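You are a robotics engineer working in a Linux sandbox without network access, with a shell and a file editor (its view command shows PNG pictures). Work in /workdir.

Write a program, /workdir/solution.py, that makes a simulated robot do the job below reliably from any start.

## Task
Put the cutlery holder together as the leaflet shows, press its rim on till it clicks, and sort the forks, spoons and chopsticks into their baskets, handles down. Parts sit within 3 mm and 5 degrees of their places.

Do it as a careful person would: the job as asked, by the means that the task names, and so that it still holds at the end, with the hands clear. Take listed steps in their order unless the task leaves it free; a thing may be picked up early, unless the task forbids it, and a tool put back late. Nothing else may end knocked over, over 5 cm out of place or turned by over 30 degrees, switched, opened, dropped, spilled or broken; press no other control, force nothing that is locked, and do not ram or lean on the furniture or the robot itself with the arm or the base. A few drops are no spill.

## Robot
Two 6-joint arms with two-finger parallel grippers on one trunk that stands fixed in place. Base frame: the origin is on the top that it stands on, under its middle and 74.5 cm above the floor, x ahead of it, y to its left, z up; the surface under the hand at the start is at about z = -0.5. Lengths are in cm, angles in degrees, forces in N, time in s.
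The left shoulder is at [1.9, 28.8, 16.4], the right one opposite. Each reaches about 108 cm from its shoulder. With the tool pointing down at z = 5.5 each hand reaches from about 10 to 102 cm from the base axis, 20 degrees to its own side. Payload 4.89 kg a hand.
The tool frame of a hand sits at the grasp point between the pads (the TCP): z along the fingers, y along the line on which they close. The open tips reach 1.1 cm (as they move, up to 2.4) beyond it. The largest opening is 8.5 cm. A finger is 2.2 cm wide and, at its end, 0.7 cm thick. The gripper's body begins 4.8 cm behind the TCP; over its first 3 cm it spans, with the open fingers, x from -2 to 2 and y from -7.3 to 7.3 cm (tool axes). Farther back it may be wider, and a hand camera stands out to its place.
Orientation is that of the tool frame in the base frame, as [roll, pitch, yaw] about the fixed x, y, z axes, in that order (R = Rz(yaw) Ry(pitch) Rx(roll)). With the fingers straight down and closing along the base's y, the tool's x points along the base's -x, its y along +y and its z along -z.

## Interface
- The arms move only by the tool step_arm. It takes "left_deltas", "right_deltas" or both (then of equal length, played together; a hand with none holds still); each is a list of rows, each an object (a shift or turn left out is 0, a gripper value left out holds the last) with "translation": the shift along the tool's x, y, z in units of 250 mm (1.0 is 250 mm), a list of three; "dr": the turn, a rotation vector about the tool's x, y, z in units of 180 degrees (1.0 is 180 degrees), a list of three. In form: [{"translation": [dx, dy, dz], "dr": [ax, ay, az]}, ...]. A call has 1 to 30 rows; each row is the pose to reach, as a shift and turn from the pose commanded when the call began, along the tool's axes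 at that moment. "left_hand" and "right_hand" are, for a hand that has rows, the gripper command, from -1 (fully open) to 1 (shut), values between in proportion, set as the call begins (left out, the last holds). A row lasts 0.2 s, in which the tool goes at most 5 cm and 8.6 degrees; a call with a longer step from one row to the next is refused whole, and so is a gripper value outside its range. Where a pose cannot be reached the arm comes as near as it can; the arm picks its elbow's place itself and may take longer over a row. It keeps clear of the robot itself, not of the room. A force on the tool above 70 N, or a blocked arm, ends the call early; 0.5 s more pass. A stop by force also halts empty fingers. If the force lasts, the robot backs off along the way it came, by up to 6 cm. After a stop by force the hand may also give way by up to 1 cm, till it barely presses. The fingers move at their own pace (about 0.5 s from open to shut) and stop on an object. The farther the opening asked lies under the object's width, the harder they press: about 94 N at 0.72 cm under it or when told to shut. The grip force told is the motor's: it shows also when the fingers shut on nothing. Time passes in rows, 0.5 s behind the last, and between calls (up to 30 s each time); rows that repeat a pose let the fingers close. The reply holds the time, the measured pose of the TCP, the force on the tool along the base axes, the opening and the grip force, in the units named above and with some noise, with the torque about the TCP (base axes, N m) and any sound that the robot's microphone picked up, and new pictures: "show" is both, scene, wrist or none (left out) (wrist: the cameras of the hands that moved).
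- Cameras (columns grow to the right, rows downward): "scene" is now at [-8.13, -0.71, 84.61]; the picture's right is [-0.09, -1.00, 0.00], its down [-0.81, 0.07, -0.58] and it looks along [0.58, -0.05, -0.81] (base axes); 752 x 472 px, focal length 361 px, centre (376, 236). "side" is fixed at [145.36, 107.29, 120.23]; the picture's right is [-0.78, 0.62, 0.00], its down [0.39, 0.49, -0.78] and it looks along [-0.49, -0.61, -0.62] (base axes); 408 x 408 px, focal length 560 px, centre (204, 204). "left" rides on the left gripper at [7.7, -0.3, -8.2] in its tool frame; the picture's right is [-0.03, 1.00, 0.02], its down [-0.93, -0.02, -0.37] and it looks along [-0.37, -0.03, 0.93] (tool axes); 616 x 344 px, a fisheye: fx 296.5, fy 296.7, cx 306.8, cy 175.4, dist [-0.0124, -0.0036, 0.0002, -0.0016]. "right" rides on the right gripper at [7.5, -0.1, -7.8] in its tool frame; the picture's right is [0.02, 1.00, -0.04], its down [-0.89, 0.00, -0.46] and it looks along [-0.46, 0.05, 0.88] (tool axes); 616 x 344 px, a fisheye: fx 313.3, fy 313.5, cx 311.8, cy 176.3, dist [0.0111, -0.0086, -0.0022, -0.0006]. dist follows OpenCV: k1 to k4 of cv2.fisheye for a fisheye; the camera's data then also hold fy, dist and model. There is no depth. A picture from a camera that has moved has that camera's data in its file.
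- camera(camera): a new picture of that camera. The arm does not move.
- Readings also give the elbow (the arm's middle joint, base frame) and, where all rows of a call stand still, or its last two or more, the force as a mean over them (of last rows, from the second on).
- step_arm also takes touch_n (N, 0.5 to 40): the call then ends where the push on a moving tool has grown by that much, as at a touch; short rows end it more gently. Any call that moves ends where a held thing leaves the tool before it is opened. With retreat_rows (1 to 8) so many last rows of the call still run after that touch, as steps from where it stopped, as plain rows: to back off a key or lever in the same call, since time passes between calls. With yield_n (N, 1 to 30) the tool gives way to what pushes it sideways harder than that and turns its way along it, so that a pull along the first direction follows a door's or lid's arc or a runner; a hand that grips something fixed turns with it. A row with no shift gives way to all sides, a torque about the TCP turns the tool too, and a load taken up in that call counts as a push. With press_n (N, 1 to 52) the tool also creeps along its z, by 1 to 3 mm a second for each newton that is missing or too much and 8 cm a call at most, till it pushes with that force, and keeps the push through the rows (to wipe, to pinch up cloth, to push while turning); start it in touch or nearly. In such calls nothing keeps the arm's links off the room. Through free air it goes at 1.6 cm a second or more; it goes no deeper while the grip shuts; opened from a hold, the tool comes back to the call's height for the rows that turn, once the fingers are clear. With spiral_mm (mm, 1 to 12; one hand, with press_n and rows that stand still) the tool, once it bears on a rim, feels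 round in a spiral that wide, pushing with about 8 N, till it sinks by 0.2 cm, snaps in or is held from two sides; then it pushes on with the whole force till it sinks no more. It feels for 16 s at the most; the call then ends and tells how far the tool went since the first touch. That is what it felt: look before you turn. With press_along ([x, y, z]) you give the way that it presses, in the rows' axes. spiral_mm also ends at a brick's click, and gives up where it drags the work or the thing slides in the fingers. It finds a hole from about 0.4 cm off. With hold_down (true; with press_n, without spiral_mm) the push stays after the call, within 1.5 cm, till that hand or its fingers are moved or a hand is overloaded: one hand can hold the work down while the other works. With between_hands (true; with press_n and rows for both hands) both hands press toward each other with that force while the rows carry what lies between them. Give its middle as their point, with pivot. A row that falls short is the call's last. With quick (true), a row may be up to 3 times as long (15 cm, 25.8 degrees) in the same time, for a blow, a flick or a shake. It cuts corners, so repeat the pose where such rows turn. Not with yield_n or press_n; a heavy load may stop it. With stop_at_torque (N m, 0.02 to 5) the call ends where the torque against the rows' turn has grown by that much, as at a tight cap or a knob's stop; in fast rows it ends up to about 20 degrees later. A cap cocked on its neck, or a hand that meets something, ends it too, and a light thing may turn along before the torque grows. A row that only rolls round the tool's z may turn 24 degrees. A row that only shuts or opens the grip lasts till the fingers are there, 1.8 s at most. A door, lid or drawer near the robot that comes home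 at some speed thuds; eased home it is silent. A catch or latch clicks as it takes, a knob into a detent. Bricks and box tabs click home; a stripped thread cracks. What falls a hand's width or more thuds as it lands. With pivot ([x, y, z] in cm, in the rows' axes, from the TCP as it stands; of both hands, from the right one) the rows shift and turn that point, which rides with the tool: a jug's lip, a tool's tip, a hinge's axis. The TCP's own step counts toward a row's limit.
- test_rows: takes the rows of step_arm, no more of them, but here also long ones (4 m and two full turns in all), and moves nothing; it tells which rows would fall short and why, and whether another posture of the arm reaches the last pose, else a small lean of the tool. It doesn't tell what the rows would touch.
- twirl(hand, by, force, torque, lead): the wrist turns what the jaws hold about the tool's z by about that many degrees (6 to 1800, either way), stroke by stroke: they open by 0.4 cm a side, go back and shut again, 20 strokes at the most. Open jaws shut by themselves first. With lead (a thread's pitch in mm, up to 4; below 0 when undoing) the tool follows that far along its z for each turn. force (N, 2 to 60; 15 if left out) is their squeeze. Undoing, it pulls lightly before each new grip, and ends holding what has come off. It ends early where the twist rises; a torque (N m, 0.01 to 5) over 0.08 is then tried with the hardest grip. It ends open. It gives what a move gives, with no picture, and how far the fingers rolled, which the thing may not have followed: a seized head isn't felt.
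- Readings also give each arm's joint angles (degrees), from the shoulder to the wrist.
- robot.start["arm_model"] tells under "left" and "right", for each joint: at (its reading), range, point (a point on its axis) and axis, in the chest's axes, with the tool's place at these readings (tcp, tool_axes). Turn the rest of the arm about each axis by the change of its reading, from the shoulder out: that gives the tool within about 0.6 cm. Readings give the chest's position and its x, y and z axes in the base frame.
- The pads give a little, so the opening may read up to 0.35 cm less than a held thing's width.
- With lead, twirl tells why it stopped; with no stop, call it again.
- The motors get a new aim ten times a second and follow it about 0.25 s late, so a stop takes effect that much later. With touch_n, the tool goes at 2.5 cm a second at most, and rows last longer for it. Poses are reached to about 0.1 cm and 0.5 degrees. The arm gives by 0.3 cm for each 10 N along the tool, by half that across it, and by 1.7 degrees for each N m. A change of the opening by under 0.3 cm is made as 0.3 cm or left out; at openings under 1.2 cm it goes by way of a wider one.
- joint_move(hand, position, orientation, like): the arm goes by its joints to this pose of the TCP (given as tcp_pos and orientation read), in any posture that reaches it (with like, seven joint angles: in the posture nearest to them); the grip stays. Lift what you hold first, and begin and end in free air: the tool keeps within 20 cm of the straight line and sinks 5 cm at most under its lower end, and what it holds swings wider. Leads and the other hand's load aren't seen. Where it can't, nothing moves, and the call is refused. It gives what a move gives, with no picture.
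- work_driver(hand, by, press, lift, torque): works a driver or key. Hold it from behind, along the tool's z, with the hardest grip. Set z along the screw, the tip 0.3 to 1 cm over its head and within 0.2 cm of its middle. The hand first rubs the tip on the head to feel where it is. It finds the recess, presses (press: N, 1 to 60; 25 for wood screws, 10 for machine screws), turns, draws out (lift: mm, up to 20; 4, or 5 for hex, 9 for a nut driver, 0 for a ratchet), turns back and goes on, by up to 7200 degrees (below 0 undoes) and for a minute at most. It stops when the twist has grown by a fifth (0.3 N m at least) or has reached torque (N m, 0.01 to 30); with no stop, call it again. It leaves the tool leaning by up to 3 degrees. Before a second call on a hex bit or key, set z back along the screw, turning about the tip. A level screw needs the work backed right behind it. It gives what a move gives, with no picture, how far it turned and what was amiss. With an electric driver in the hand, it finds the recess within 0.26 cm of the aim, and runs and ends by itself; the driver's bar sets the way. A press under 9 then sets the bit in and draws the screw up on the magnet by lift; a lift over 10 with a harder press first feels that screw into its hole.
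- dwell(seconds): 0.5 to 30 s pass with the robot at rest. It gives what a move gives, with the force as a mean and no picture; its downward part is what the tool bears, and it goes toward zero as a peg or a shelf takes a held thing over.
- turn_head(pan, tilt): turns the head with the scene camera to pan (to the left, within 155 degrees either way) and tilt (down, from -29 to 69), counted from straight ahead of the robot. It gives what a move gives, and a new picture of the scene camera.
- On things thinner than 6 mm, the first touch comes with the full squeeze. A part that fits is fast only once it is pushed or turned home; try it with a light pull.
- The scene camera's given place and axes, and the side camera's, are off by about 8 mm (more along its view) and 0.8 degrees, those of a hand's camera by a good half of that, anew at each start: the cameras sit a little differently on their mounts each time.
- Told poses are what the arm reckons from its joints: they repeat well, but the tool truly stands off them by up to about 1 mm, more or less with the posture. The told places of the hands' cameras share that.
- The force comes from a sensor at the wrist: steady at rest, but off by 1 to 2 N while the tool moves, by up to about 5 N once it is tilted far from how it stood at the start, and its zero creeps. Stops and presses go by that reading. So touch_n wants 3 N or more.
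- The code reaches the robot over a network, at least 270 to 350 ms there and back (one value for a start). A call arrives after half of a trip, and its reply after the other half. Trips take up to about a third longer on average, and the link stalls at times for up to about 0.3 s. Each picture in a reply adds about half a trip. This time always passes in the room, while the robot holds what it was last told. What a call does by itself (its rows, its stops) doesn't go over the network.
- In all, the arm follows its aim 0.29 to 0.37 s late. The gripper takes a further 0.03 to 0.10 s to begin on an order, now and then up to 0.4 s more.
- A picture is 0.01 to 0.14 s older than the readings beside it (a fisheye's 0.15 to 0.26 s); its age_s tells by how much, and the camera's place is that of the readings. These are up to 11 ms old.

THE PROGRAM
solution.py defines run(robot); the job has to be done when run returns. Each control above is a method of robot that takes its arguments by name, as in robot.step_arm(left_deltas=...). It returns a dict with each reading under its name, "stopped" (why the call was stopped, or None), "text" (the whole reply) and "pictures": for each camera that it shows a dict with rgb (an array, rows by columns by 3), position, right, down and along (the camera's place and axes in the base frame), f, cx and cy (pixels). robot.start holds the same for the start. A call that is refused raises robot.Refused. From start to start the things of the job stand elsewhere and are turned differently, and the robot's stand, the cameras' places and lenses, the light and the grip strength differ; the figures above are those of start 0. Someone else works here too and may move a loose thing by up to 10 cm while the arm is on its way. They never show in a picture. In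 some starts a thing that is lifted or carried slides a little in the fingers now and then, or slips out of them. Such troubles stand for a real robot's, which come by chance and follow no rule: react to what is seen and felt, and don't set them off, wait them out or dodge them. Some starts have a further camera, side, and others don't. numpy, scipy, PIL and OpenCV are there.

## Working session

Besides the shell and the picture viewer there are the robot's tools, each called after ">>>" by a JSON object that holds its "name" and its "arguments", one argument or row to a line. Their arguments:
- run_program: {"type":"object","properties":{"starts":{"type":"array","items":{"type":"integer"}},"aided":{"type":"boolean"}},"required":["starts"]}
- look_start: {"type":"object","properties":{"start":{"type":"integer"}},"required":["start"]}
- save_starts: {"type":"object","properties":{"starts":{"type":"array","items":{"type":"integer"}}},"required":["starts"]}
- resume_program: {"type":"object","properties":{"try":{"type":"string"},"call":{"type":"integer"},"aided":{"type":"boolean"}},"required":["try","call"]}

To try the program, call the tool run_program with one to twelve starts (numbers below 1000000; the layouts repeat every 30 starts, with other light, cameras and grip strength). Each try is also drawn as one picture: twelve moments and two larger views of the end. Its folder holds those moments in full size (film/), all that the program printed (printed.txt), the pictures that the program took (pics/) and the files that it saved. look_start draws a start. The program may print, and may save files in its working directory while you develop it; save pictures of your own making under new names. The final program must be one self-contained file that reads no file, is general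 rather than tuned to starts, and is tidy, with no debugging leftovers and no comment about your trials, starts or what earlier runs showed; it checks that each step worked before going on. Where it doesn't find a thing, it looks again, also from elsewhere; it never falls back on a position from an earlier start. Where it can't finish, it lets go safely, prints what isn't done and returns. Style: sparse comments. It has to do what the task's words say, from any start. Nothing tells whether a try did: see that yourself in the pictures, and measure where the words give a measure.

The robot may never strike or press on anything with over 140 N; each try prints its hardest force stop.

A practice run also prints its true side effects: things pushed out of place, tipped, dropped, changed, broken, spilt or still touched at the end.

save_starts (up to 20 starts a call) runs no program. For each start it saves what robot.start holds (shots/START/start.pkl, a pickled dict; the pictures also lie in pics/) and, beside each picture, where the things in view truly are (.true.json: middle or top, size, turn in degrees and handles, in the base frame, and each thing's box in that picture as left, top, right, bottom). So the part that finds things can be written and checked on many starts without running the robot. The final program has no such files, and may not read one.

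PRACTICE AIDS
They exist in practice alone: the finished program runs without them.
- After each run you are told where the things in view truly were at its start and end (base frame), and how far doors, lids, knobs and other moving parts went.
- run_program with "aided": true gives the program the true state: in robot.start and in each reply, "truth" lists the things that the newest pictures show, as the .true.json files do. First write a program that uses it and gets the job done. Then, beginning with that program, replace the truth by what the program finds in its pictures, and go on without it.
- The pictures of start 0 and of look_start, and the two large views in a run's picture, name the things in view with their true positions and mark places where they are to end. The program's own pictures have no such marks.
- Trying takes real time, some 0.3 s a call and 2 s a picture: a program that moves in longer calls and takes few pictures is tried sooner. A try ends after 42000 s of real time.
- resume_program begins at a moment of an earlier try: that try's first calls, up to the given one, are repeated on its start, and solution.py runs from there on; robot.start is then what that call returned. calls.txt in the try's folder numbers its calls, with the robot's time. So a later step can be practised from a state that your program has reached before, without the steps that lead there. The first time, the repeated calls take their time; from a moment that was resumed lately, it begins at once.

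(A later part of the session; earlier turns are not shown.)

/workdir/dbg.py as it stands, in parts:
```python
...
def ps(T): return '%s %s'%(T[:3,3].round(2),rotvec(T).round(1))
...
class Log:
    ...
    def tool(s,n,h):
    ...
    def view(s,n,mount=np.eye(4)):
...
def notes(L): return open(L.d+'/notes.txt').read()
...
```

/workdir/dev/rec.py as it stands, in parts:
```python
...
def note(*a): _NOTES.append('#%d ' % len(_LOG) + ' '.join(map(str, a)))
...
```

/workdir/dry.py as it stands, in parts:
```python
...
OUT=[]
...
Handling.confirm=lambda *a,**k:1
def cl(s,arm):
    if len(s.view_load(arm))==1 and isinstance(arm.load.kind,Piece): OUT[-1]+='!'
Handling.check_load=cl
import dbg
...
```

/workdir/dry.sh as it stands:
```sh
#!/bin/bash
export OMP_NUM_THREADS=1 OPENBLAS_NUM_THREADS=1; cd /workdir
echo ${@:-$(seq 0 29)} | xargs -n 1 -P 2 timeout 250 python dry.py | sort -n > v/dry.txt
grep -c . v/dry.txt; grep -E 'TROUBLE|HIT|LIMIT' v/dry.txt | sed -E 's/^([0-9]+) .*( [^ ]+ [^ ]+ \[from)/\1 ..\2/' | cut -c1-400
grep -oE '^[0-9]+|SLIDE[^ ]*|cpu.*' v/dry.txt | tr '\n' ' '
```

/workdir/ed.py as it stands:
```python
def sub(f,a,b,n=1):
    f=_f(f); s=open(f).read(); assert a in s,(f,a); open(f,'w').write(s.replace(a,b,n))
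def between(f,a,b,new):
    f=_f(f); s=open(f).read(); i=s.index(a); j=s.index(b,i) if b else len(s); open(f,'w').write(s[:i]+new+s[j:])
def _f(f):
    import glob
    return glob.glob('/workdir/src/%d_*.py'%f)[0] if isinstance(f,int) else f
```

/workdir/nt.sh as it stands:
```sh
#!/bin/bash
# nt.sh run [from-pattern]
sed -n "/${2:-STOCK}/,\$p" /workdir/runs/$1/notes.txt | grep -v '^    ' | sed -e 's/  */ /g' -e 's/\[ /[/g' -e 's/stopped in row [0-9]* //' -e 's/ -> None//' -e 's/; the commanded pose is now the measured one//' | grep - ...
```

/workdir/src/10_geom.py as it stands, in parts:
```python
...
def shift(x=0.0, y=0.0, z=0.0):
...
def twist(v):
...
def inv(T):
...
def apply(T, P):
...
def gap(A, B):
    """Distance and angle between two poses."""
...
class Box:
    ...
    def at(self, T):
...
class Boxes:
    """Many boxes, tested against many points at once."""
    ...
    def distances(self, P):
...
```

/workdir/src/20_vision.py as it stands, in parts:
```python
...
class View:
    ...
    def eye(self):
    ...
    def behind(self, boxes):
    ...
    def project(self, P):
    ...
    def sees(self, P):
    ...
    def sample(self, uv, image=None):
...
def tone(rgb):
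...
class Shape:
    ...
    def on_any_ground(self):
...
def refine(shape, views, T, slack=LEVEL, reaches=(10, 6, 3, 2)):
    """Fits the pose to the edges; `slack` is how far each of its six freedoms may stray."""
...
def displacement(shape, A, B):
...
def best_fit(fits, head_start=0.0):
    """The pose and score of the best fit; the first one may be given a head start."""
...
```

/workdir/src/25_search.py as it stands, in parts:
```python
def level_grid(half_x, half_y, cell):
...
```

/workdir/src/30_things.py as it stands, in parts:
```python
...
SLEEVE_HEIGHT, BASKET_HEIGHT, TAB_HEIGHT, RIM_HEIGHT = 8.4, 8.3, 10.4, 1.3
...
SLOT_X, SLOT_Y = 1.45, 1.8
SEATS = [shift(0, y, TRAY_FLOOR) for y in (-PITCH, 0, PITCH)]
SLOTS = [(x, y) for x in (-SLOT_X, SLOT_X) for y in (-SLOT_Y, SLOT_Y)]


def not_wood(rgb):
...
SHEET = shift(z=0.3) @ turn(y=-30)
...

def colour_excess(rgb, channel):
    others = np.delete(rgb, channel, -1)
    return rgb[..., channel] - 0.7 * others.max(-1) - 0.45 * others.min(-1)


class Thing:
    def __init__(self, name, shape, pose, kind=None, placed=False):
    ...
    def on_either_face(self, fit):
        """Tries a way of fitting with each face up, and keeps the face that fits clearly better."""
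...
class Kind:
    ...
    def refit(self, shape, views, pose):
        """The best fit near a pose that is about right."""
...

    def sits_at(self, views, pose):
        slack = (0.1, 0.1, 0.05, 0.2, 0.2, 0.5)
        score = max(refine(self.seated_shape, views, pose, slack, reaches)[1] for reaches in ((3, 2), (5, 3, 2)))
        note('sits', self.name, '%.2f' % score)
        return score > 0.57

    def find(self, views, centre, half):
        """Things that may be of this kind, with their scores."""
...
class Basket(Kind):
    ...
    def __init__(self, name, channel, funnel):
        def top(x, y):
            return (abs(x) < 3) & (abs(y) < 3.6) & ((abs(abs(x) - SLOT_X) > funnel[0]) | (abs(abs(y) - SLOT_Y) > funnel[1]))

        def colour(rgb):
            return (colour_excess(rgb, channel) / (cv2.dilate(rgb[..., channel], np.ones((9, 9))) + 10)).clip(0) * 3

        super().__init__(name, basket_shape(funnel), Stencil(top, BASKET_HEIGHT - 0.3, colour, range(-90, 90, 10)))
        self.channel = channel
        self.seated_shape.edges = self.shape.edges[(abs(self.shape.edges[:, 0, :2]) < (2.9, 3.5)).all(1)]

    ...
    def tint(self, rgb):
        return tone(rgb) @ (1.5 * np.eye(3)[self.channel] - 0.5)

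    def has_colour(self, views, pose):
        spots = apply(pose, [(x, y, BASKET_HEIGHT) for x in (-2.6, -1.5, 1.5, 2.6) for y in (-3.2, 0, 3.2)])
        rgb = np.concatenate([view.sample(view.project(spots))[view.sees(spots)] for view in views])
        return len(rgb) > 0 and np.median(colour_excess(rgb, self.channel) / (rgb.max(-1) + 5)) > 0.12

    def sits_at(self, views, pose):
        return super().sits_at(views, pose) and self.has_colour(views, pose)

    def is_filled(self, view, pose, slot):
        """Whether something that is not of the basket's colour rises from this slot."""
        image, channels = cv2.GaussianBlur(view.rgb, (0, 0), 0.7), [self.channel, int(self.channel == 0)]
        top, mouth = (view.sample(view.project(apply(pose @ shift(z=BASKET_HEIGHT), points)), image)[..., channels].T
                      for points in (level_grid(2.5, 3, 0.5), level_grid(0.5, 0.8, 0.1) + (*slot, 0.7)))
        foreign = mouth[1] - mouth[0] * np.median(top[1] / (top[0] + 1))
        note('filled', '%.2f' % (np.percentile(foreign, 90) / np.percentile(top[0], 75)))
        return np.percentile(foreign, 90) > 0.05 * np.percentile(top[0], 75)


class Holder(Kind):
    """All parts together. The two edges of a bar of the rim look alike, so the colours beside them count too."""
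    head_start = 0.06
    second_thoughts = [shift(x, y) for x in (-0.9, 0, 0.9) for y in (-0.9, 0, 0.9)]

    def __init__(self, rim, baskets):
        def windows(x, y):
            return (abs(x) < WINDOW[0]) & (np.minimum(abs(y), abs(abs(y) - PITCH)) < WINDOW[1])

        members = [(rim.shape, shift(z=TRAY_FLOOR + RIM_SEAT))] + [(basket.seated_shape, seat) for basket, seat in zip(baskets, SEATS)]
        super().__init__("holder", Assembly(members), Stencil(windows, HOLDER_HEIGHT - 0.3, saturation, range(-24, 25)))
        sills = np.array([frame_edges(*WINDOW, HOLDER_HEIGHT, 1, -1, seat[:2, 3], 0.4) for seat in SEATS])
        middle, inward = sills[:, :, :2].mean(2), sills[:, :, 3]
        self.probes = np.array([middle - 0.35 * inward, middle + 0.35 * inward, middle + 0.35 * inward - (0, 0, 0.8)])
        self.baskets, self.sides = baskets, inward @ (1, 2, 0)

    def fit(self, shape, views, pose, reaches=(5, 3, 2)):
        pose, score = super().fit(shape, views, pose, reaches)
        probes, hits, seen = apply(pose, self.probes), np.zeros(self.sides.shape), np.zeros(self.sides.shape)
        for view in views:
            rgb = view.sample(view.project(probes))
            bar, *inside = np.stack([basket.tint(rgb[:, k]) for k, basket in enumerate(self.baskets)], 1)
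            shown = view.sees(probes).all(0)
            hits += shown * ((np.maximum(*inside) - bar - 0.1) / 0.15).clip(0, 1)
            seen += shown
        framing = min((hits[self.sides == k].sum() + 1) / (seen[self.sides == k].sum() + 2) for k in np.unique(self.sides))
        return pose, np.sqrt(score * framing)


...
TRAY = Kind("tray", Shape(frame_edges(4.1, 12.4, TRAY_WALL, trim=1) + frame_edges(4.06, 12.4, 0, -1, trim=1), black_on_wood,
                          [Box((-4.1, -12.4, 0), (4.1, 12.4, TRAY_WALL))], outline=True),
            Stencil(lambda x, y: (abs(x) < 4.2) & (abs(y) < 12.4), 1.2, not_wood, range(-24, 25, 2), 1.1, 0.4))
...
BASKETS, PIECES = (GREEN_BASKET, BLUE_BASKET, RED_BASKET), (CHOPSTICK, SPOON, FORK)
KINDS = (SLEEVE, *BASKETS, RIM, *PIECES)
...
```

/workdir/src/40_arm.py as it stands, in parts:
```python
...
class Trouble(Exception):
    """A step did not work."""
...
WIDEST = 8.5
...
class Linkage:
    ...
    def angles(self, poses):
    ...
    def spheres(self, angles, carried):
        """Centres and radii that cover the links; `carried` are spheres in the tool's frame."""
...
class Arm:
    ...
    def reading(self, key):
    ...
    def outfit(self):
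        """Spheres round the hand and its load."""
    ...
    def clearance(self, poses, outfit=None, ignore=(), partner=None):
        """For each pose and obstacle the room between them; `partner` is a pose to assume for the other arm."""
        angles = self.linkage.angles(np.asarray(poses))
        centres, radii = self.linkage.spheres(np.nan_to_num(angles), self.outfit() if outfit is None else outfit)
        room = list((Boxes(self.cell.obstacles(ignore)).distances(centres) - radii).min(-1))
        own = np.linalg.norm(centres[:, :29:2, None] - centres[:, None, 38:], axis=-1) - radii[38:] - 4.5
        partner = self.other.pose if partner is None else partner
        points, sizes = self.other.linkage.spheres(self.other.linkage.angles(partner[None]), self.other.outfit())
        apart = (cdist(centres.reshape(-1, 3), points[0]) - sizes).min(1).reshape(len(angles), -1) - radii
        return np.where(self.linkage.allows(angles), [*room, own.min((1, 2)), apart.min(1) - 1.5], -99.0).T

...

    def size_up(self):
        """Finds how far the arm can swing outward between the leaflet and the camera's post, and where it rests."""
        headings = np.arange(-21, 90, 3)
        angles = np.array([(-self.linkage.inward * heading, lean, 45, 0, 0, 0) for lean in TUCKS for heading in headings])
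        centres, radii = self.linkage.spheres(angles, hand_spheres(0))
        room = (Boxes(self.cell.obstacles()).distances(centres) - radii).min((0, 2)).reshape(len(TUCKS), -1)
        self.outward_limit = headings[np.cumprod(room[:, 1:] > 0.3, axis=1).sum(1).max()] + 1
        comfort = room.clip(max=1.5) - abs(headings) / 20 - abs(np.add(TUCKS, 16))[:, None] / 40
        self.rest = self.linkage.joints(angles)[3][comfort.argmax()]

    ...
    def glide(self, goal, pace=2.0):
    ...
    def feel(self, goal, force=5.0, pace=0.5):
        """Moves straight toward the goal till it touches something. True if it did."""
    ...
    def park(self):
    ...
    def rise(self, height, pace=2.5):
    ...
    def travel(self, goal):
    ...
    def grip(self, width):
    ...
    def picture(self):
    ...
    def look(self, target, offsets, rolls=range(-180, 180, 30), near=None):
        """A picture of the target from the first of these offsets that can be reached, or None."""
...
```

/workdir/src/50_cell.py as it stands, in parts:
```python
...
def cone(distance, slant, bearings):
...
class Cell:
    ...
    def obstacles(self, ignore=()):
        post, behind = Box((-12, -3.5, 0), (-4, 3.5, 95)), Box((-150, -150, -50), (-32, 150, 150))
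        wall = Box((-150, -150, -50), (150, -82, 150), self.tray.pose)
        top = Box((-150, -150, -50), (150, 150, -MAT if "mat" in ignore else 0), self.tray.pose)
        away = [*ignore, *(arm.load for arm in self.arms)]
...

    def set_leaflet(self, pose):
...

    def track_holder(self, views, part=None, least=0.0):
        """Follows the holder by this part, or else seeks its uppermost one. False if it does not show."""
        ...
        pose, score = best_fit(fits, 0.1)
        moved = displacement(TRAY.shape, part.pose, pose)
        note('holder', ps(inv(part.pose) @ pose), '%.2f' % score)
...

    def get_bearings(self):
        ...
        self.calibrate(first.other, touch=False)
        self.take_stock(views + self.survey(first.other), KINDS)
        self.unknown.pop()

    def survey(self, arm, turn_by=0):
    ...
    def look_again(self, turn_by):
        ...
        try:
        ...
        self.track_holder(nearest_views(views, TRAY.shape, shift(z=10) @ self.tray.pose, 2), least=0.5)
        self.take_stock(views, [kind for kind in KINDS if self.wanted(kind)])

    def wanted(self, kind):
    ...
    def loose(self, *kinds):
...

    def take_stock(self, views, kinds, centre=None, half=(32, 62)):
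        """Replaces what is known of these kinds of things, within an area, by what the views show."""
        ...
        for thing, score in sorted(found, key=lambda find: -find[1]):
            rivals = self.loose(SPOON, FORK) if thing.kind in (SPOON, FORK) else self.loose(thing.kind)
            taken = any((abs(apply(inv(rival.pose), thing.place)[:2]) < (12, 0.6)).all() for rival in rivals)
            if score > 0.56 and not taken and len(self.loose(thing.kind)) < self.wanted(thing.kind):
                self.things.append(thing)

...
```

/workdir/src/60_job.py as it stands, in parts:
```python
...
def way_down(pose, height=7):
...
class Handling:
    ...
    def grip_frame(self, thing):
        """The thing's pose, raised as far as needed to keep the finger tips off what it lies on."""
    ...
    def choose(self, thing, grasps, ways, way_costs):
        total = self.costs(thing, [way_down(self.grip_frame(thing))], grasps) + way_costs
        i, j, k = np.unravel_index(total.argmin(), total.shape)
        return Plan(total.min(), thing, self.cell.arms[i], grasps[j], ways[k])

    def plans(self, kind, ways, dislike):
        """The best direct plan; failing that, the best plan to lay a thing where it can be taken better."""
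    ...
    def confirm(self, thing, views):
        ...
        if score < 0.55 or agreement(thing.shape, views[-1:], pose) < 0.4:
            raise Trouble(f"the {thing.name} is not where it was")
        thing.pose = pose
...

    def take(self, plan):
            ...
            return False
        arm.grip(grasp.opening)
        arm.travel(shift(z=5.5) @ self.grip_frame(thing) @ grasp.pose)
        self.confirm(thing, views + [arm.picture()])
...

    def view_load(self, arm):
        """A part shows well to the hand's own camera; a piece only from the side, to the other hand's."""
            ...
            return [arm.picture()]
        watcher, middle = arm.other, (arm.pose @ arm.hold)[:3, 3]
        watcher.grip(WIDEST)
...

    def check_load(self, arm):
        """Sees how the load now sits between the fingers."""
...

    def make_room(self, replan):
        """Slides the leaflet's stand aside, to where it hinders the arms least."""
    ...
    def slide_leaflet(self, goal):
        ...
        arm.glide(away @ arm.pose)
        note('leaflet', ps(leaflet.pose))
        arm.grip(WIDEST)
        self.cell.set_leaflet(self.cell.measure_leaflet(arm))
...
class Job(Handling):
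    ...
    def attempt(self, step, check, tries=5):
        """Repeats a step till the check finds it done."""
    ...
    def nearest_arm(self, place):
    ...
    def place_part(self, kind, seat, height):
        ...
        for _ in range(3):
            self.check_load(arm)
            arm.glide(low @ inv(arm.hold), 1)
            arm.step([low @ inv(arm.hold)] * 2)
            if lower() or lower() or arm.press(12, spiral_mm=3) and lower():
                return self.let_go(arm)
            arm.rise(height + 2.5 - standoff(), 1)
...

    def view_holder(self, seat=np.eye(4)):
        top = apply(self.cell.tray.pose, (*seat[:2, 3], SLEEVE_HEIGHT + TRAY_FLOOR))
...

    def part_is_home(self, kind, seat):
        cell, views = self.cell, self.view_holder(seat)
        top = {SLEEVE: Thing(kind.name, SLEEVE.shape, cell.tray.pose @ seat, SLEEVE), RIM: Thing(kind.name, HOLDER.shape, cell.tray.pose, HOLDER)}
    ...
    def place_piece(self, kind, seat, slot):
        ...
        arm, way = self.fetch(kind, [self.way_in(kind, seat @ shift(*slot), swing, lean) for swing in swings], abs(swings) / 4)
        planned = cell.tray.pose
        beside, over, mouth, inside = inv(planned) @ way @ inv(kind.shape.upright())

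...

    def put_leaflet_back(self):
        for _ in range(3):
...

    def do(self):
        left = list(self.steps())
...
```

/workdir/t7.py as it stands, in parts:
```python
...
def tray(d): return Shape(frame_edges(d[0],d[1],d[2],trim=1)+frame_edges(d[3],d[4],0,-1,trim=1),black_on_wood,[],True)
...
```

```bash
cd /workdir && ./nt.sh 020_start127 | tail -22 | cut -c1-230; cat runs/020_start127/printed.txt | tail -5; for k in sleeve basket rim; do echo $k; grep -h "load.*$k" runs/020*/notes.txt runs/019*/notes.txt | sed -E 's/.*\] ([0-9.]+) [0-9] [0-9]$/\1/' | sort -n | tr '\n' ' '; echo; done
```

```text
#606 holder [0.04 -0.09 0. ][0. 0. 0.1] 0.69
#606 filled 0.20
#606 stands fork [47.03 8.8 0.61][0. 0. -3.4] [1.45 5.92]
#606 PLAN fork left tilt 0 open 2.6 cost 6.9
#608 confirm (fork[57.36 -21.45 0.49][-1.1 0.1 169.9],(View)) -> 0.79
#611 confirm (fork[57.38 -21.43 0.53][-0.1 0. 169.6],(View,View)) -> 0.80
#614 shut left 0.93
#615 take (left,fork[57.38 -21.43 0.53][-0.1 0. 169.6],Grasp) ->
#619 set_down (left,([59.52 16.67 2.93][131. 123.4 -0. ]))
#619 PLAN fork left tilt 45 open 2.6 cost 4.1
#622 confirm (fork[59.56 16.06 0.44][-0.7 0.5 86.5],(View)) -> 0.75
#625 confirm (fork[59.48 16.06 0.56][-0.1 -0.1 86.7],(View,View)) -> 0.74
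#628 shut left 0.87
#629 take (left,fork[59.48 16.06 0.56][-0.1 -0.1 86.7],Grasp) ->
#635 load fork [0.12 0.05 -0.14][-0.1 -0.5 -0.2] 0.58 2 0
#637 holder [0.13 0. 0. ][0. 0. 0.1] 0.71
#640 in [0.01 -0.07 0.06] [-0.8 2.4 1.3] 0.87
#647 holder [0.1 -0.04 0. ][0. 0. 0.1] 0.76
#647 filled 0.16
#647 stands fork [47.03 8.8 0.61][0. 0. -3.4] [1.45 9.52]
#650 TEXT the right forearm leant on something, up to 116 N / (right hand): the arm was blocked (forearm on something outside)
#650 slide_leaflet ([30.66 15.64 -0.19][0. 0. -1.4]) TROUBLE the right arm met something
retry: the right arm met something
retry: the fork is not where it was
Not tidied up: the right arm met something.
The holder is assembled and the cutlery is sorted.
real 1889 s, cpu 94 s
sleeve
0.59 0.66 0.66 0.69 0.74 0.76 0.77 0.80 0.80 0.80 0.81 0.82 0.84 0.87 0.92 
basket
0.79 0.80 0.81 0.86 0.86 0.88 0.89 0.90 0.90 0.90 0.90 0.90 0.90 0.91 0.91 0.91 0.91 0.91 0.92 0.92 0.92 0.92 0.92 0.93 0.93 0.93 0.93 0.93 0.93 0.93 0.93 0.93 0.93 0.93 0.94 0.94 0.94 0.94 0.94 0.94 0.94 0.95 0.95 0.95 0.96 
rim
0.79 0.82 0.82 0.83 0.83 0.85 0.85 0.85 0.86 0.87 0.87 0.87 0.88 0.89 
```

```bash
cd /workdir && python - <<'E'
import re,glob,numpy as np
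for f in sorted(glob.glob('runs/020*/notes.txt')+glob.glob('runs/019*/notes.txt')):
    for m in re.findall(r'#(\d+) load ([a-z ]+) (\[.*?\]\[.*?\]) (\S+) (\d) (\d)',open(f).read()):
        v=np.array(re.findall(r'-?\d+\.?\d*',m[2]),float)
        part=m[1] not in('fork','spoon','chopstick')
        if (part and (abs(v[:3]).max()>.15 or abs(v[3:]).max()>1.2)) or (not part and (abs(v[:3]).max()>.5 or abs(v[3:]).max()>5 or float(m[3])<.55)): print(f[5:18],m[0],m[1],v,m[3:])
E
```

```text
019_start31/n 116 blue basket [-0.05 -0.02  0.22 -0.5  -0.    0.  ] ('0.90', '1', '0')
019_start31/n 397 spoon [-0.02 -0.02 -0.01  0.1  -0.2  -0.1 ] ('0.53', '2', '0')
019_start31/n 523 spoon [ 0.19 -0.09 -0.11 -0.8  -0.4  -0.2 ] ('0.47', '2', '0')
019_start31/n 614 fork [ 0.02 -0.    0.02 -0.6  -0.1   0.  ] ('0.50', '2', '0')
019_start35/n 140 red basket [-0.03 -0.24 -0.67 -1.4  -0.   -0.  ] ('0.90', '1', '0')
019_start35/n 413 spoon [ 0.12  0.08  0.02  0.8  -0.3  -0.1 ] ('0.53', '2', '0')
019_start35/n 454 spoon [-0.01 -0.02  0.04 -0.1  -0.1   0.  ] ('0.48', '2', '0')
019_start35/n 495 spoon [ 0.    0.04 -0.01  0.8  -0.5  -0.1 ] ('0.46', '2', '0')
019_start35/n 547 fork [ 0.28 -0.04  0.15 -0.3  -1.1  -0.3 ] ('0.48', '2', '0')
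019_start35/n 605 fork [ 0.04 -0.04  0.09  0.5  -0.5  -0.3 ] ('0.48', '2', '0')
019_start35/n 677 fork [-0.06  0.03  0.05 -0.2   0.    0.  ] ('0.48', '2', '0')
019_start36/n 91 sleeve [ 0.01 -0.32 -0.07 -0.3  -0.   -0.2 ] ('0.80', '1', '0')
019_start36/n 446 spoon [ 0.02 -0.04 -0.13 -0.5  -0.5   0.1 ] ('0.52', '2', '0')
019_start36/n 538 spoon [ 0.13 -0.03 -0.12 -0.9  -1.2   0.2 ] ('0.53', '2', '0')
019_start36/n 577 fork [ 0.22  0.1   0.03 -0.1  -1.1  -0.2 ] ('0.47', '2', '0')
019_start36/n 642 fork [ 0.05 -0.1  -0.13  0.1  -0.7   0.1 ] ('0.53', '2', '0')
020_start120/ 120 blue basket [-0.02  0.02 -0.59  0.4  -0.   -0.  ] ('0.89', '1', '0')
020_start120/ 314 spoon [ 0.07  0.   -0.07  1.1  -0.    0.1 ] ('0.48', '2', '0')
020_start120/ 342 spoon [ 0.04 -0.01 -0.11  1.4   0.5   0.3 ] ('0.49', '2', '0')
020_start120/ 385 spoon [ 0.05  0.04 -0.11  1.3   0.    0.2 ] ('0.42', '2', '0')
020_start120/ 428 spoon [ 0.12  0.02 -0.12  0.9  -1.    0.  ] ('0.49', '2', '0')
020_start120/ 455 fork [ 0.04 -0.04  0.01  1.   -0.6  -0.  ] ('0.52', '2', '0')
020_start120/ 482 fork [ 0.3  -0.1  -0.03  0.3  -4.4  -0.3 ] ('0.51', '2', '0')
020_start120/ 525 fork [ 0.04 -0.1   0.03  0.5  -0.6  -0.2 ] ('0.52', '2', '0')
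020_start120/ 568 fork [-0.07 -0.06  0.06  0.3  -0.6  -0.3 ] ('0.50', '2', '0')
020_start121/ 68 sleeve [-0.01 -0.18  0.01  0.2  -0.   -0.1 ] ('0.84', '1', '0')
020_start121/ 403 spoon [ 0.09 -0.06 -0.01  0.6   0.    0.2 ] ('0.48', '2', '0')
020_start121/ 488 spoon [ 0.16 -0.04 -0.1   0.1  -0.5   0.1 ] ('0.52', '2', '0')
020_start121/ 531 spoon [ 0.09 -0.09 -0.02 -0.5   0.3  -0.4 ] ('0.53', '2', '0')
020_start121/ 559 fork [ 0.15 -0.05 -0.06 -0.4  -1.4  -0.3 ] ('0.53', '2', '0')
020_start121/ 587 fork [ 0.12 -0.04 -0.07  0.8  -0.6  -0.2 ] ('0.50', '2', '0')
020_start121/ 616 fork [ 0.04 -0.04  0.01 -0.7  -1.3   0.3 ] ('0.49', '2', '0')
020_start121/ 716 fork [ 0.03 -0.08  0.04  0.7  -0.1   0.4 ] ('0.44', '2', '0')
020_start122/ 91 green basket [0.06 0.2  0.19 1.5  0.1  0.  ] ('0.91', '1', '0')
020_start122/ 527 fork [ 0.14 -0.02 -0.02 -0.   -0.4   0.2 ] ('0.46', '2', '0')
020_start122/ 570 fork [-0.02  0.01 -0.13 -0.3  -1.   -0.5 ] ('0.53', '2', '0')
020_start122/ 629 fork [ 0.14 -0.01  0.01  0.3  -0.3   0.1 ] ('0.52', '2', '0')
020_start123/ 353 spoon [ 0.2   0.02 -0.28  0.4  -0.2   0.  ] ('0.51', '2', '0')
020_start123/ 381 spoon [ 0.1   0.07 -0.15  0.6  -0.6   0.1 ] ('0.48', '2', '0')
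020_start123/ 422 spoon [ 0.08  0.05 -0.11  1.    0.1   0.2 ] ('0.45', '2', '0')
020_start123/ 466 spoon [ 0.06  0.06 -0.12  0.6  -0.2   0.3 ] ('0.53', '2', '0')
020_start124/ 170 red basket [ 0.03  0.03 -1.07 -0.    0.1  -0.2 ] ('0.86', '1', '0')
020_start124/ 423 spoon [ 0.11  0.12 -0.15  1.2  -0.    0.  ] ('0.49', '2', '0')
020_start124/ 451 spoon [ 0.1   0.08 -0.05  1.4  -0.1  -0.1 ] ('0.46', '2', '0')
020_start124/ 494 spoon [ 0.17  0.16 -0.17  0.4  -0.7   0.1 ] ('0.51', '2', '0')
020_start124/ 606 fork [-0.38  0.03 -0.41 -0.9   0.8  -0.4 ] ('0.54', '2', '0')
020_start124/ 649 fork [ 0.11  0.1  -0.21 -0.5   0.2  -0.2 ] ('0.53', '2', '0')
020_start124/ 691 fork [ 0.05 -0.1   0.05  1.3  -0.5  -0.1 ] ('0.42', '2', '0')
020_start125/ 691 fork [ 0.13 -0.08 -0.04  0.7  -0.8  -0.3 ] ('0.48', '2', '0')
020_start125/ 735 fork [ 0.15  0.03 -0.07  0.1  -0.9  -0.1 ] ('0.51', '2', '0')
020_start125/ 774 fork [ 0.11 -0.05 -0.05  0.6  -0.5  -0.2 ] ('0.49', '2', '0')
020_start127/ 373 spoon [ 0.08 -0.1  -0.13 -0.8  -0.4  -0.1 ] ('0.52', '2', '0')
020_start127/ 499 fork [ 0.05 -0.01 -0.07  0.1  -0.    0.4 ] ('0.50', '2', '0')
020_start127/ 594 fork [ 0.01 -0.03 -0.01  0.8  -0.5   0.1 ] ('0.53', '2', '0')
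020_start129/ 155 red basket [ 0.01 -0.62 -0.64  0.4   0.   -0.  ] ('0.79', '1', '0')
020_start129/ 384 spoon [ 0.02  0.04 -0.03 -0.1  -0.2  -0.4 ] ('0.51', '2', '0')
020_start129/ 412 spoon [ 0.11 -0.07 -0.1  -0.3  -0.3   0.  ] ('0.51', '2', '0')
020_start129/ 455 spoon [ 0.02 -0.04  0.01 -0.8   0.3  -0.4 ] ('0.51', '2', '0')
020_start129/ 498 spoon [ 0.07 -0.08 -0.04 -0.3  -0.4  -0.  ] ('0.52', '2', '0')
020_start129/ 527 fork [ 0.01 -0.06  0.07 -0.7  -0.1   0.1 ] ('0.45', '2', '0')
020_start129/ 555 fork [ 0.02  0.02 -0.42 -0.9  11.4   0.2 ] ('0.50', '2', '0')
020_start129/ 583 fork [ 0.1  -0.09 -0.09  0.2  -1.    0.  ] ('0.46', '2', '0')
020_start129/ 628 fork [ 0.08 -0.06  0.07 -0.6  -0.9  -0.1 ] ('0.44', '2', '0')
020_start130/ 68 sleeve [ 0.01  0.28 -0.06  1.3  -0.    0.  ] ('0.76', '1', '0')
020_start130/ 204 chopstick [-0.72 -0.03 -0.07 -0.1   0.4   0.1 ] ('0.66', '2', '0')
020_start130/ 329 spoon [ 0.07 -0.1  -0.1  -0.7  -0.4   0.2 ] ('0.53', '2', '0')
020_start130/ 357 spoon [ 0.03 -0.06 -0.2  -0.4  -0.4   0.1 ] ('0.46', '2', '0')
020_start130/ 400 spoon [ 0.01 -0.06 -0.07 -0.6   0.5  -0.3 ] ('0.54', '2', '0')
020_start130/ 445 spoon [ 0.05 -0.01 -0.   -0.8   0.3  -0.2 ] ('0.49', '2', '0')
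020_start130/ 532 fork [ 0.05 -0.14  0.21  0.2  -1.1  -0.1 ] ('0.54', '2', '0')
020_start130/ 560 fork [-0.07 -0.05  0.02  0.9  -0.2   0.1 ] ('0.47', '2', '0')
020_start130/ 604 fork [-0.1  -0.08  0.01  0.5  -0.2  -0.  ] ('0.45', '2', '0')
020_start131/ 69 sleeve [ 0.02  0.24 -0.04  0.7   0.    0.1 ] ('0.80', '1', '0')
020_start131/ 162 rim [ 0.04  0.01 -0.16  0.9  -0.8   0.2 ] ('0.88', '1', '0')
020_start131/ 283 chopstick [-0.67 -0.05 -0.13  0.1   0.2   0.1 ] ('0.76', '2', '0')
020_start131/ 341 spoon [ 0.01 -0.14 -0.09 -0.8  -0.6  -0.1 ] ('0.51', '2', '0')
020_start131/ 384 spoon [ 0.09 -0.03 -0.25  0.6  -0.4   0.2 ] ('0.50', '2', '0')
020_start131/ 428 spoon [ 0.06  0.04 -0.1   0.7   0.8   0.4 ] ('0.46', '2', '0')
020_start131/ 483 fork [ 0.11 -0.03 -0.08  0.3  -0.9  -0.  ] ('0.52', '2', '0')
020_start131/ 527 fork [ 0.02 -0.09  0.01  0.5  -0.4  -0.2 ] ('0.48', '2', '0')
020_start131/ 571 fork [ 0.16  0.05 -0.12  0.6  -0.5   0.2 ] ('0.46', '2', '0')
020_start132/ 362 spoon [ 0.11  0.02 -0.07  0.8  -0.6   0.1 ] ('0.53', '2', '0')
020_start132/ 390 spoon [ 0.05  0.07 -0.09  0.9   0.1  -0.  ] ('0.48', '2', '0')
020_start132/ 431 spoon [ 0.04  0.01 -0.11  1.1  -0.3   0.3 ] ('0.41', '2', '0')
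020_start132/ 474 spoon [ 0.05  0.08 -0.09  1.    0.3   0.1 ] ('0.43', '2', '0')
020_start132/ 528 fork [-0.05  0.01 -0.08 -0.3  -1.3  -0.3 ] ('0.49', '2', '0')
020_start132/ 555 fork [ 0.15 -0.01 -0.09  0.5  -0.3  -0.1 ] ('0.48', '2', '0')
020_start132/ 599 fork [ 0.16 -0.03  0.03  0.5  -0.4  -0.3 ] ('0.45', '2', '0')
```

```bash
cd /workdir && cp -r src /tmp/src_020 && python - <<'E'
from ed import *
# 1 wall
sub(50,"(150, -82, 150)","(150, -70, 150)")
# 2 self collision
sub(40,"""        own = np.linalg.norm(centres[:, :29:2, None] - centres[:, None, 38:], axis=-1) - radii[38:] - 4.5
""","""        own = np.linalg.norm(centres[:, :len(GIRTHS), None] - centres[:, None, -len(outfit):], axis=-1)
        own -= GIRTHS[:, None] + np.where(outfit[:, 3] > 0, outfit[:, 3], 2.0)
""")
sub(40,"""        centres, radii = self.linkage.spheres(np.nan_to_num(angles), self.outfit() if outfit is None else outfit)
""","""        outfit = self.outfit() if outfit is None else outfit
        centres, radii = self.linkage.spheres(np.nan_to_num(angles), outfit)
""")
sub(40,"""24.21
""","""24.21
GIRTHS = np.repeat([5.5, 4.5, 5.5, 3.5], [3, 13, 3, 10])
""")
sub(40,"""    def size_up(self):""","""    def brushes(self, shape, poses, tools):
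        \"\"\"Whether a load at each of these poses would touch the arm's own shoulder or links.\"\"\"
        centres = self.linkage.spheres(np.nan_to_num(self.linkage.angles(tools)), np.zeros((0, 4)))[0][:, :len(GIRTHS)]
        room = Boxes(shape.boxes).distances((centres - poses[:, None, :3, 3]) @ poses[:, :3, :3]) - GIRTHS
        return room.min((0, 2)) < 1.2

    def size_up(self):""")
sub(60,"""        total = self.costs(thing, [way_down(self.grip_frame(thing))], grasps) + way_costs
""","""        total = self.costs(thing, [way_down(self.grip_frame(thing))], grasps) + way_costs
        lifted = shift(z=4.5) @ thing.pose
        for arm, costs in zip(self.cell.arms, total):
            costs[arm.brushes([box.at(lifted) for box in thing.shape.boxes], lifted @ [grasp.pose for grasp in grasps])] += 20
""")
between(40,"    def brushes(","    def size_up","""    def brushes(self, boxes, poses):
        \"\"\"For each pose, whether the shoulder or a long link would touch these boxes.\"\"\"
        centres = self.linkage.spheres(np.nan_to_num(self.linkage.angles(poses)), np.zeros((0, 4)))[0]
        return (Boxes(boxes).distances(centres[:, :len(GIRTHS)]) - GIRTHS).min((0, 2)) < 1.2

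""")
# 4 colour
sub(30,"""def colour_excess(rgb, channel):
    others = np.delete(rgb, channel, -1)
    return rgb[..., channel] - 0.7 * others.max(-1) - 0.45 * others.min(-1)


""","")
sub(30,"""            return (colour_excess(rgb, channel) / (cv2.dilate(rgb[..., channel], np.ones((9, 9))) + 10)).clip(0) * 3
""","""            return (rgb @ self.hue / (cv2.dilate(rgb[..., channel], np.ones((9, 9))) + 10)).clip(0) * 3
""")
sub(30,"        self.channel = channel\n","        self.channel, self.hue = channel, HUES[channel]\n")
sub(30,"tone(rgb) @ (1.5 * np.eye(3)[self.channel] - 0.5)","tone(rgb) @ self.hue")
sub(30,"for y in (-SLOT_Y, SLOT_Y)]\n","for y in (-SLOT_Y, SLOT_Y)]\nHUES = 1.5 * np.eye(3) - 0.5\n")
between(30,"    def has_colour","    def sits_at(self, views, pose):\n        return super","""    def has_colour(self, views, pose):
        spots = apply(pose @ shift(z=BASKET_HEIGHT), level_grid(2.5, 3, 0.5))
        rgb = np.concatenate([np.zeros((1, 3))] + [view.sample(view.project(spots))[view.sees(spots)] for view in views])
        tints = np.percentile(tone(rgb) @ HUES, 60, axis=0)
        return tints.argmax() == self.channel and tints.max() > 0.15

""")
# 6 filled
between(30,"        image, channels = cv2","\n\nclass Holder","""        image, channels = cv2.GaussianBlur(view.rgb, (0, 0), 0.8), [self.channel, int(self.channel == 0)]
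        top, mouth = (view.sample(view.project(apply(pose @ shift(z=BASKET_HEIGHT), points)), image)[..., channels].T
                      for points in (level_grid(2.5, 3, 0.5), level_grid(0.4, 0.7, 0.1) + (*slot, 0.7)))
        foreign = (mouth[1] - mouth[0] * np.median(top[1] / (top[0] + 1))) / (mouth[0] + 0.1 * np.percentile(top[0], 75) + 3)
        note('filled', '%.2f' % np.percentile(foreign, 92))
        return np.percentile(foreign, 92) > 0.12
""")
E
ls -t t*.py | head -5; cat t2.py | head -60
```

```text
t1.py
t.py
t9.py
t13.py
t12.py
from dbg import *
S=pickle.load(open('runs/005_start0/e2.pkl','rb'))
def tray(hx=4.0,hy=12.3,bx=0): return Shape(frame_edges(hx,hy,1.6,trim=1)+frame_edges(hx+bx,hy+bx,0,-1,trim=1+bx),black_on_wood,[],True)
def rim(hx=3.8,hy=12.1,wx=2.85,wy=3.45,pitch=7.72,low=.8):
    e=frame_edges(hx,hy,1.3,trim=1)
    for k in (-1,0,1): e+=frame_edges(wx,wy,1.3,1,-1,(0,k*pitch),trim=.5)+frame_edges(wx,wy,low,-1,-1,(0,k*pitch),trim=.5)
    return Shape(e,black_on_wood,[],True)
def sleeve(hx=3.3,hy=11.6,d=3.86,dz=0):
    e=frame_edges(hx,hy,8.4,trim=.5)
    for k in (-1,1): e+=edge((-2.8,k*d,8.4+dz),(2.8,k*d,8.4+dz),(0,0,1),(0,1,0))
    return Shape(e,bright_line,[])
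def tool(s):
    p,R,w=s['L' if s['hand']=='left' else 'R']; T=shift(*p); T[:3,:3]=R; return T
def blinds(s): return [Box((-1.3,4.0,-8),(1.3,6.5,1.5),tool(s)),Box((-1.3,-6.5,-8),(1.3,-4,1.5),tool(s))]
M={}
for hand in ('left','right'):
    V=[View(s['pic'],blinds=blinds(s)) for s in S if s['tag']=='cal' and s['hand']==hand]
    T0=[flat(50.2,-1.4,.3,5),flat(40.2,-2.2,.3,5),flat(66.1,-1.9,.3,-2)]
    dims0=np.array([4,12.3,0,3.8,12.101,2.85,3.45,7.72,.8,3.3,11.601,3.86,0])
    mk=lambda d:[tray(*d[:3]),rim(*d[3:9]),sleeve(*d[9:])]
    x=np.zeros(6+9+len(dims0))
    for reach in (12,8,4,3,2,2):
        sh=mk(dims0+x[15:]); dsh=[mk(dims0+x[15:]+1e-5*e) for e in np.eye(len(dims0))]; x0=x.copy()
        def setx(x):
            for v in V: v.pose=v.told@twist(x[:6])
            return [T@flat(x[6+3*i],x[7+3*i],0,x[8+3*i]) for i,T in enumerate(T0)]
        Ts=setx(x); F=[]
        for v in V:
            for i in range(3):
                f=sh[i].match(v,Ts[i],reach)
                if len(f[0]):
                    mid=sh[i].edges[:,:2].mean(1); idx=np.linalg.norm(f[0][:,None]-mid,axis=-1).argmin(1)
                    F.append((v,i,f,np.array([(d[i].edges[:,:2].mean(1)-mid)[idx]/1e-5 for d in dsh])))
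        def res(x):
            Ts=setx(x)
            return np.concatenate([misses(v,Ts[i],(f[0]+np.tensordot(x[15:]-x0[15:],D,1),)+f[1:])*weights(f) for v,i,f,D in F]+[x[15:]*(100 if reach>4 else 1)])
        x=least_squares(res,x,loss='cauchy',f_scale=reach*.3).x
    r=res(x); Ts=setx(x); M[hand]=twist(x[:6])
    print(hand,x[:6],[ps(T) for T in Ts],np.median(abs(r)),len(r)); print(dims0+x[15:])
    print([[round(agreement(sh[i],[v],Ts[i]),2) for v in V] for i in range(3)])
    if hand=='left': sheet([draw(v,list(zip(sh,Ts)),1.5) for v in V[:6]],2)
pickle.dump(M,open('mount0.pkl','wb'))
```

```bash
cd /workdir && python - <<'E'
from ed import *
between(50,"    def track_holder","        moved = displacement(TRAY","""    def fit_holder(self, views, part, seek=False):
        pieces = [(thing.shape, thing.pose) for thing in self.things if thing.placed and thing.kind in PIECES]
        pieces += [(arm.load.shape, arm.pose @ arm.hold) for arm in self.arms if arm.load]
        views = [view.behind([box.at(pose) for shape, pose in pieces for box in shape.boxes]) for view in views]
        fits = [part.kind.refit(part.shape, views, part.pose)]
        if seek and fits[0][1] < 0.6:
            guesses = part.kind.stencil.guesses(views, part.place, (12, 12), 6)
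            fits += [part.kind.refit(part.shape, views, guess) for guess, _ in guesses]
        return best_fit(fits, 0.1)

    def track_holder(self, views, part=None, least=0.0):
        \"\"\"Follows the holder by this part, or else seeks its uppermost one. False if it does not show.\"\"\"
        part, seek = part or self.crown, part is None
        pose, score = self.fit_holder(views, part, seek)
""")
sub(50,"""        self.take_stock(views + self.survey(first.other), KINDS)
        self.unknown.pop()
""","""        self.take_stock(views + self.survey(first.other))
        self.unknown.pop()
        if any(len(self.loose(kind)) < kind.count for kind in KINDS):
            self.look_again(-130)
""")
sub(50,"self.take_stock(views, [kind for kind in KINDS if self.wanted(kind)])","self.take_stock(views)")
between(50,"    def take_stock","            rivals =","""    def take_stock(self, views):
        \"\"\"Lists the loose things anew. One that was known stays on the list as long as one of its kind is lacking.\"\"\"
        known = self.loose(*KINDS)
        self.things = [thing for thing in self.things if thing not in known]
        found = [find for kind in KINDS if self.wanted(kind) for find in kind.find(views, self.tray.place, (32, 62))]
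        for thing in [thing for thing, score in sorted(found, key=lambda find: -find[1]) if score > 0.56] + known:
""")
sub(50,"if score > 0.56 and not taken and","if not taken and")
sub(60,"""            raise Trouble(f"the {thing.name} is not where it was")""","""            self.cell.things.remove(thing)
            raise Trouble(f"the {thing.name} is not where it was")""")
between(60,"    def check_load","    def make_room","""    def check_load(self, arm, views):
        \"\"\"Sees how the load now sits between the fingers.\"\"\"
        thing, pose = arm.load, arm.pose @ arm.hold
        slack = (1, 0.1, 0.5, 1, 8, 0.5) if abs(arm.hold[1, 1]) > 0.7 else (0.1, 1, 1, 5, 0.3, 0.3)

        def fit(face):
            fits = [refine(face.on_any_ground(), views, pose, slack, reaches) for reaches in ((4, 3, 2), (9, 6, 3, 2), (16, 10, 6, 3, 2))]
            if best_fit(fits)[1] < 0.7 or displacement(face, pose, best_fit(fits)[0]) > 0.25:
                slides = [twist([x, 0, z + 1, 0, pitch, 0]) @ shift(z=-1) for x in (-0.7, 0, 0.7) for z in (-0.7, 0, 0.7) for pitch in range(-24, 25, 8)]
                fits += [refine(face.on_any_ground(), views, arm.pose @ slide @ arm.hold, slack) for slide in slides]
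            return best_fit(fits, 0.06)

        seen, score = thing.on_either_face(fit)
        moved = displacement(thing.shape, pose, seen)
        note('load', thing.name, ps(inv(pose) @ seen), '%.2f' % score, len(views), thing.kind.faces.index(thing.shape))
        if score < (0.33 if moved < 0.5 else 0.42) or thing.kind not in PIECES and gap(pose, seen)[1] > 4:
            raise Trouble(f"the {thing.name} is not in the hand as it was")
        if moved > 0.25:
            arm.hold = inv(arm.pose) @ seen

""")
sub(60,"""            self.check_load(arm)
            arm.glide(low""","""            self.check_load(arm, [arm.picture()])
            arm.glide(low""")
between(60,"    def view_load","        watcher, middle =","""    def view_piece(self, arm):
        \"\"\"A piece in the hand shows well only from the side, to the other hand's camera.\"\"\"
""")
sub(60,"""            self.check_load(arm)
            arm.glide(tool(beside))
            if not cell.track_holder([arm.picture()], least=0.3) or displacement(TRAY.shape, planned, cell.tray.pose) > 1.5:
                raise Trouble("the holder is not where it was")
""","""            views = self.view_piece(arm)
            self.check_load(arm, views)
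            arm.glide(tool(beside))
            self.check_holder(arm.other, [*views, arm.picture()])
""")
sub(60,"""        planned = cell.tray.pose
        beside, over, mouth, inside = inv(planned) @""","""        beside, over, mouth, inside = inv(cell.tray.pose) @""")
between(60,"    def view_holder","    def part_is_home","""    def view_holder(self, arm, seat):
        top = apply(self.cell.tray.pose @ seat, (0, 0, SLEEVE_HEIGHT))
        arm.grip(WIDEST)
        views = [arm.look(top, cone(22, 20, bearings) + cone(28, 20, bearings) + cone(32, 35, bearings))
                 for bearings in ((150, -150, 90), (-60, 60, -90))]
        return [view for view in views if view]

    def check_holder(self, free_arm, views):
        \"\"\"Slanting views serve only to tell that the holder has stayed put; in doubt it is viewed from above.\"\"\"
        cell, expected = self.cell, self.cell.crown.pose
        pose, score = cell.fit_holder(views, cell.crown)
        note('glance', ps(inv(expected) @ pose), '%.2f' % score)
        if score < 0.58 or displacement(TRAY.shape, expected, pose) > 0.7:
            shows = cell.track_holder(self.view_holder(free_arm, SEATS[1]), least=0.3) or score > 0.4
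            if not free_arm.park() or not shows or displacement(TRAY.shape, expected, cell.crown.pose) > 1.5:
                raise Trouble("the holder is not where it was")

""")
sub(60,"cell, views = self.cell, self.view_holder(seat)","cell, views = self.cell, self.view_holder(self.nearest_arm((self.cell.tray.pose @ seat)[:3, 3]), seat)")
between(60,"        arm.grip(grasp.opening)\n        arm.travel(away @ tool)","        note('leaflet', ps(leaflet.pose))\n        arm.grip(WIDEST)","""        grasp.cost += 3
        arm.grip(grasp.opening)
        arm.travel(away @ tool)
        try:
            if not arm.feel(tool, 4):
                arm.grip(0)
                arm.rise(0.4)
                note('lifted', arm.reading('contact_force'), arm.reading('moment'))
                arm.feel(shift(z=0.4) @ goal @ SHEET @ grasp.pose, 15)
                arm.feel(shift(z=-0.4) @ arm.pose, 15)
                self.cell.set_leaflet(shift(*(arm.pose - tool)[:2, 3]) @ leaflet.pose)
                grasp.cost -= 3
        finally:
            arm.grip(grasp.opening)
            arm.glide(away @ arm.pose)
""")
between(60,"    def put_leaflet_back","    def do(self)","""    def leaflet_is_home(self):
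        return self.leaflet_home is None or gap(self.cell.leaflet.pose, self.leaflet_home)[0] < 2

    def put_leaflet_back(self):
        if not self.leaflet_is_home():
            self.attempt(partial(self.slide_leaflet, self.leaflet_home), self.leaflet_is_home)

""")
s=open('dry.py').read()
s=s.replace("""def cl(s,arm):
    if len(s.view_load(arm))==1 and isinstance(arm.load.kind,Piece): OUT[-1]+='!'
""","""def cl(s,arm,v):
    if len(v)==1 and isinstance(arm.load.kind,Piece): OUT[-1]+='!'
def ch(s,arm,v):
    if os.environ.get('CH'): OUT[-1]+='h%d'%len(s.view_holder(arm,SEATS[1])); arm.park() or OUT.append('TROUBLE-park')
Job.check_holder=ch
""")
open('dry.py','w').write(s)
E
grep -B1 LOST runs/0[12]*/notes.txt | grep -v '^--' | sed -e 's/  */ /g' | cut -c1-170; ./dry.sh
```

```text
runs/018_start34/notes.txt-#446 TEXT heard: thud / stopped in row 10 (left hand): the held thing left the tool; the commanded pose is now the measured one
runs/018_start34/notes.txt:#446 LOST chopstick 0.0 [60.58 1.98 20.84][-116.7 -121.2 58.2]
runs/019_start35/notes.txt-#327 TEXT stopped in row 4 (left hand): the held thing left the tool; the commanded pose is now the measured one
runs/019_start35/notes.txt:#327 LOST chopstick 0.0 [59.7 -1.92 6.4 ][ 97.6 102.8 -40.6]
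runs/019_start36/notes.txt-#225 TEXT stopped in row 9 (right hand): the held thing left the tool; the commanded pose is now the measured one
runs/019_start36/notes.txt:#225 LOST chopstick 0.0 [ 43.29 -19.27 11.96][ -71.8 -140.3 38.4]
runs/019_start36/notes.txt-#250 TEXT the right forearm leant on something, up to 6 N / stopped in row 4 (right hand): the held thing left the tool; the commanded pose is 
runs/019_start36/notes.txt:#250 LOST chopstick 0.0 [42.03 31.14 6.86][-101.5 110.9 33. ]
runs/019_start36/notes.txt-#413 TEXT stopped in row 4 (right hand): the held thing left the tool; the commanded pose is now the measured one
runs/019_start36/notes.txt:#413 LOST spoon 0.0 [ 54.88 -23.47 6.95][-173.7 11.9 39.8]
runs/020_start121/notes.txt-#237 TEXT heard: thud / stopped in row 18 (left hand): the held thing left the tool; the commanded pose is now the measured one
runs/020_start121/notes.txt:#237 LOST chopstick 0.0 [53.14 -8.81 24.84][170.9 3.7 -54.2]
runs/020_start121/notes.txt-#454 TEXT stopped in row 16 (right hand): the held thing left the tool; the commanded pose is now the measured one
runs/020_start121/notes.txt:#454 LOST spoon 0.0 [59.38 -1.45 6.97][117.7 123.6 -12.6]
runs/020_start121/notes.txt-#638 TEXT stopped in row 18 (right hand): the held thing left the tool; the commanded pose is now the measured one
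runs/020_start121/notes.txt:#638 LOST fork 0.0 [56.04 5.72 6.5 ][ 129.6 -124.3 0.5]
runs/020_start121/notes.txt-#681 TEXT stopped in row 10 (left hand): the held thing left the tool; the commanded pose is now the measured one
runs/020_start121/notes.txt:#681 LOST fork 0.0 [59.41 6.66 10.77][ -51.9 -156.4 51.9]
runs/020_start124/notes.txt-#113 TEXT stopped in row 4 (left hand): the held thing left the tool; the commanded pose is now the measured one
runs/020_start124/notes.txt:#113 LOST blue basket 0.0 [ 27.31 -44.84 15.23][ 45.8 153.4 -7.8]
runs/020_start124/notes.txt-#256 TEXT heard: thud / stopped in row 18 (left hand): the held thing left the tool; the commanded pose is now the measured one
runs/020_start124/notes.txt:#256 LOST chopstick 0.0 [ 52.97 -11.03 24.48][170.3 9.6 -54.1]
30
7 slL0 grR0 blL-35 reR0 riL0 chR35 chR45 chR25 chL-55 spR45 spR-55 spL0>spR45 {spoon [59. 41.  1.] take [0 0] spots 30} TROUBLE there is no room to work ['place_piece', 'fetch', 'mr', 'make_room'] | 716s cpu 10
9 slL0 grL0 blL0 reL20 riR0 chL45! chL45! chL0>chL-55! SLIDE+11 chR35 spR25 spR-25 spL45 spL12>spR35 foR45 foR-45 foR25 foL0>foR45 SLIDE-11 HIT-1.4/12.4@park | 1157s cpu 17
19 slR0 HIT-1.1/29.0@park grR0 blR0 reL0 riL0 chR35! chR35! chR25! chR25! spR45! spR-55! spR12>spR45! SLIDE-11 spL25 foL-25 foL25 foR12>foL25 foR12>foL25 SLIDE+11 | 1124s cpu 15
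0 cpu 11 1 SLIDE+6 SLIDE-6 cpu 19 2 SLIDE+11 SLIDE-11 cpu 17 3 SLIDE-11 SLIDE+11 cpu 19 4 SLIDE+6 SLIDE-6 cpu 12 5 cpu 13 6 SLIDE-11 SLIDE+11 cpu 24 7 cpu 10 8 SLIDE-11 SLIDE+11 cpu 13 9 SLIDE+11 SLIDE-11 cpu 17 10 SLIDE-6 SLIDE+6 cpu 22 11 cpu 17 12 cpu 11 13 cpu 16 14 SLIDE-11 SLIDE+11 cpu 18 15 SLIDE+6 SLIDE-6 cpu 18 16 SLIDE+11 SLIDE-11 cpu 18 17 SLIDE+11 SLIDE-11 cpu 16 18 SLIDE-6 SLIDE+6 cpu 28 19 SLIDE-11 SLIDE+11 cpu 15 20 SLIDE-6 SLIDE+6 cpu 19 21 SLIDE-11 SLIDE+11 cpu 19 22 cpu 10 23 cpu 12 24 cpu 6 25 cpu 11 26 cpu 19 27 SLIDE-6 SLIDE+6 cpu 17 28 cpu 14 29 SLIDE+11 SLIDE-11 cpu 11 
```

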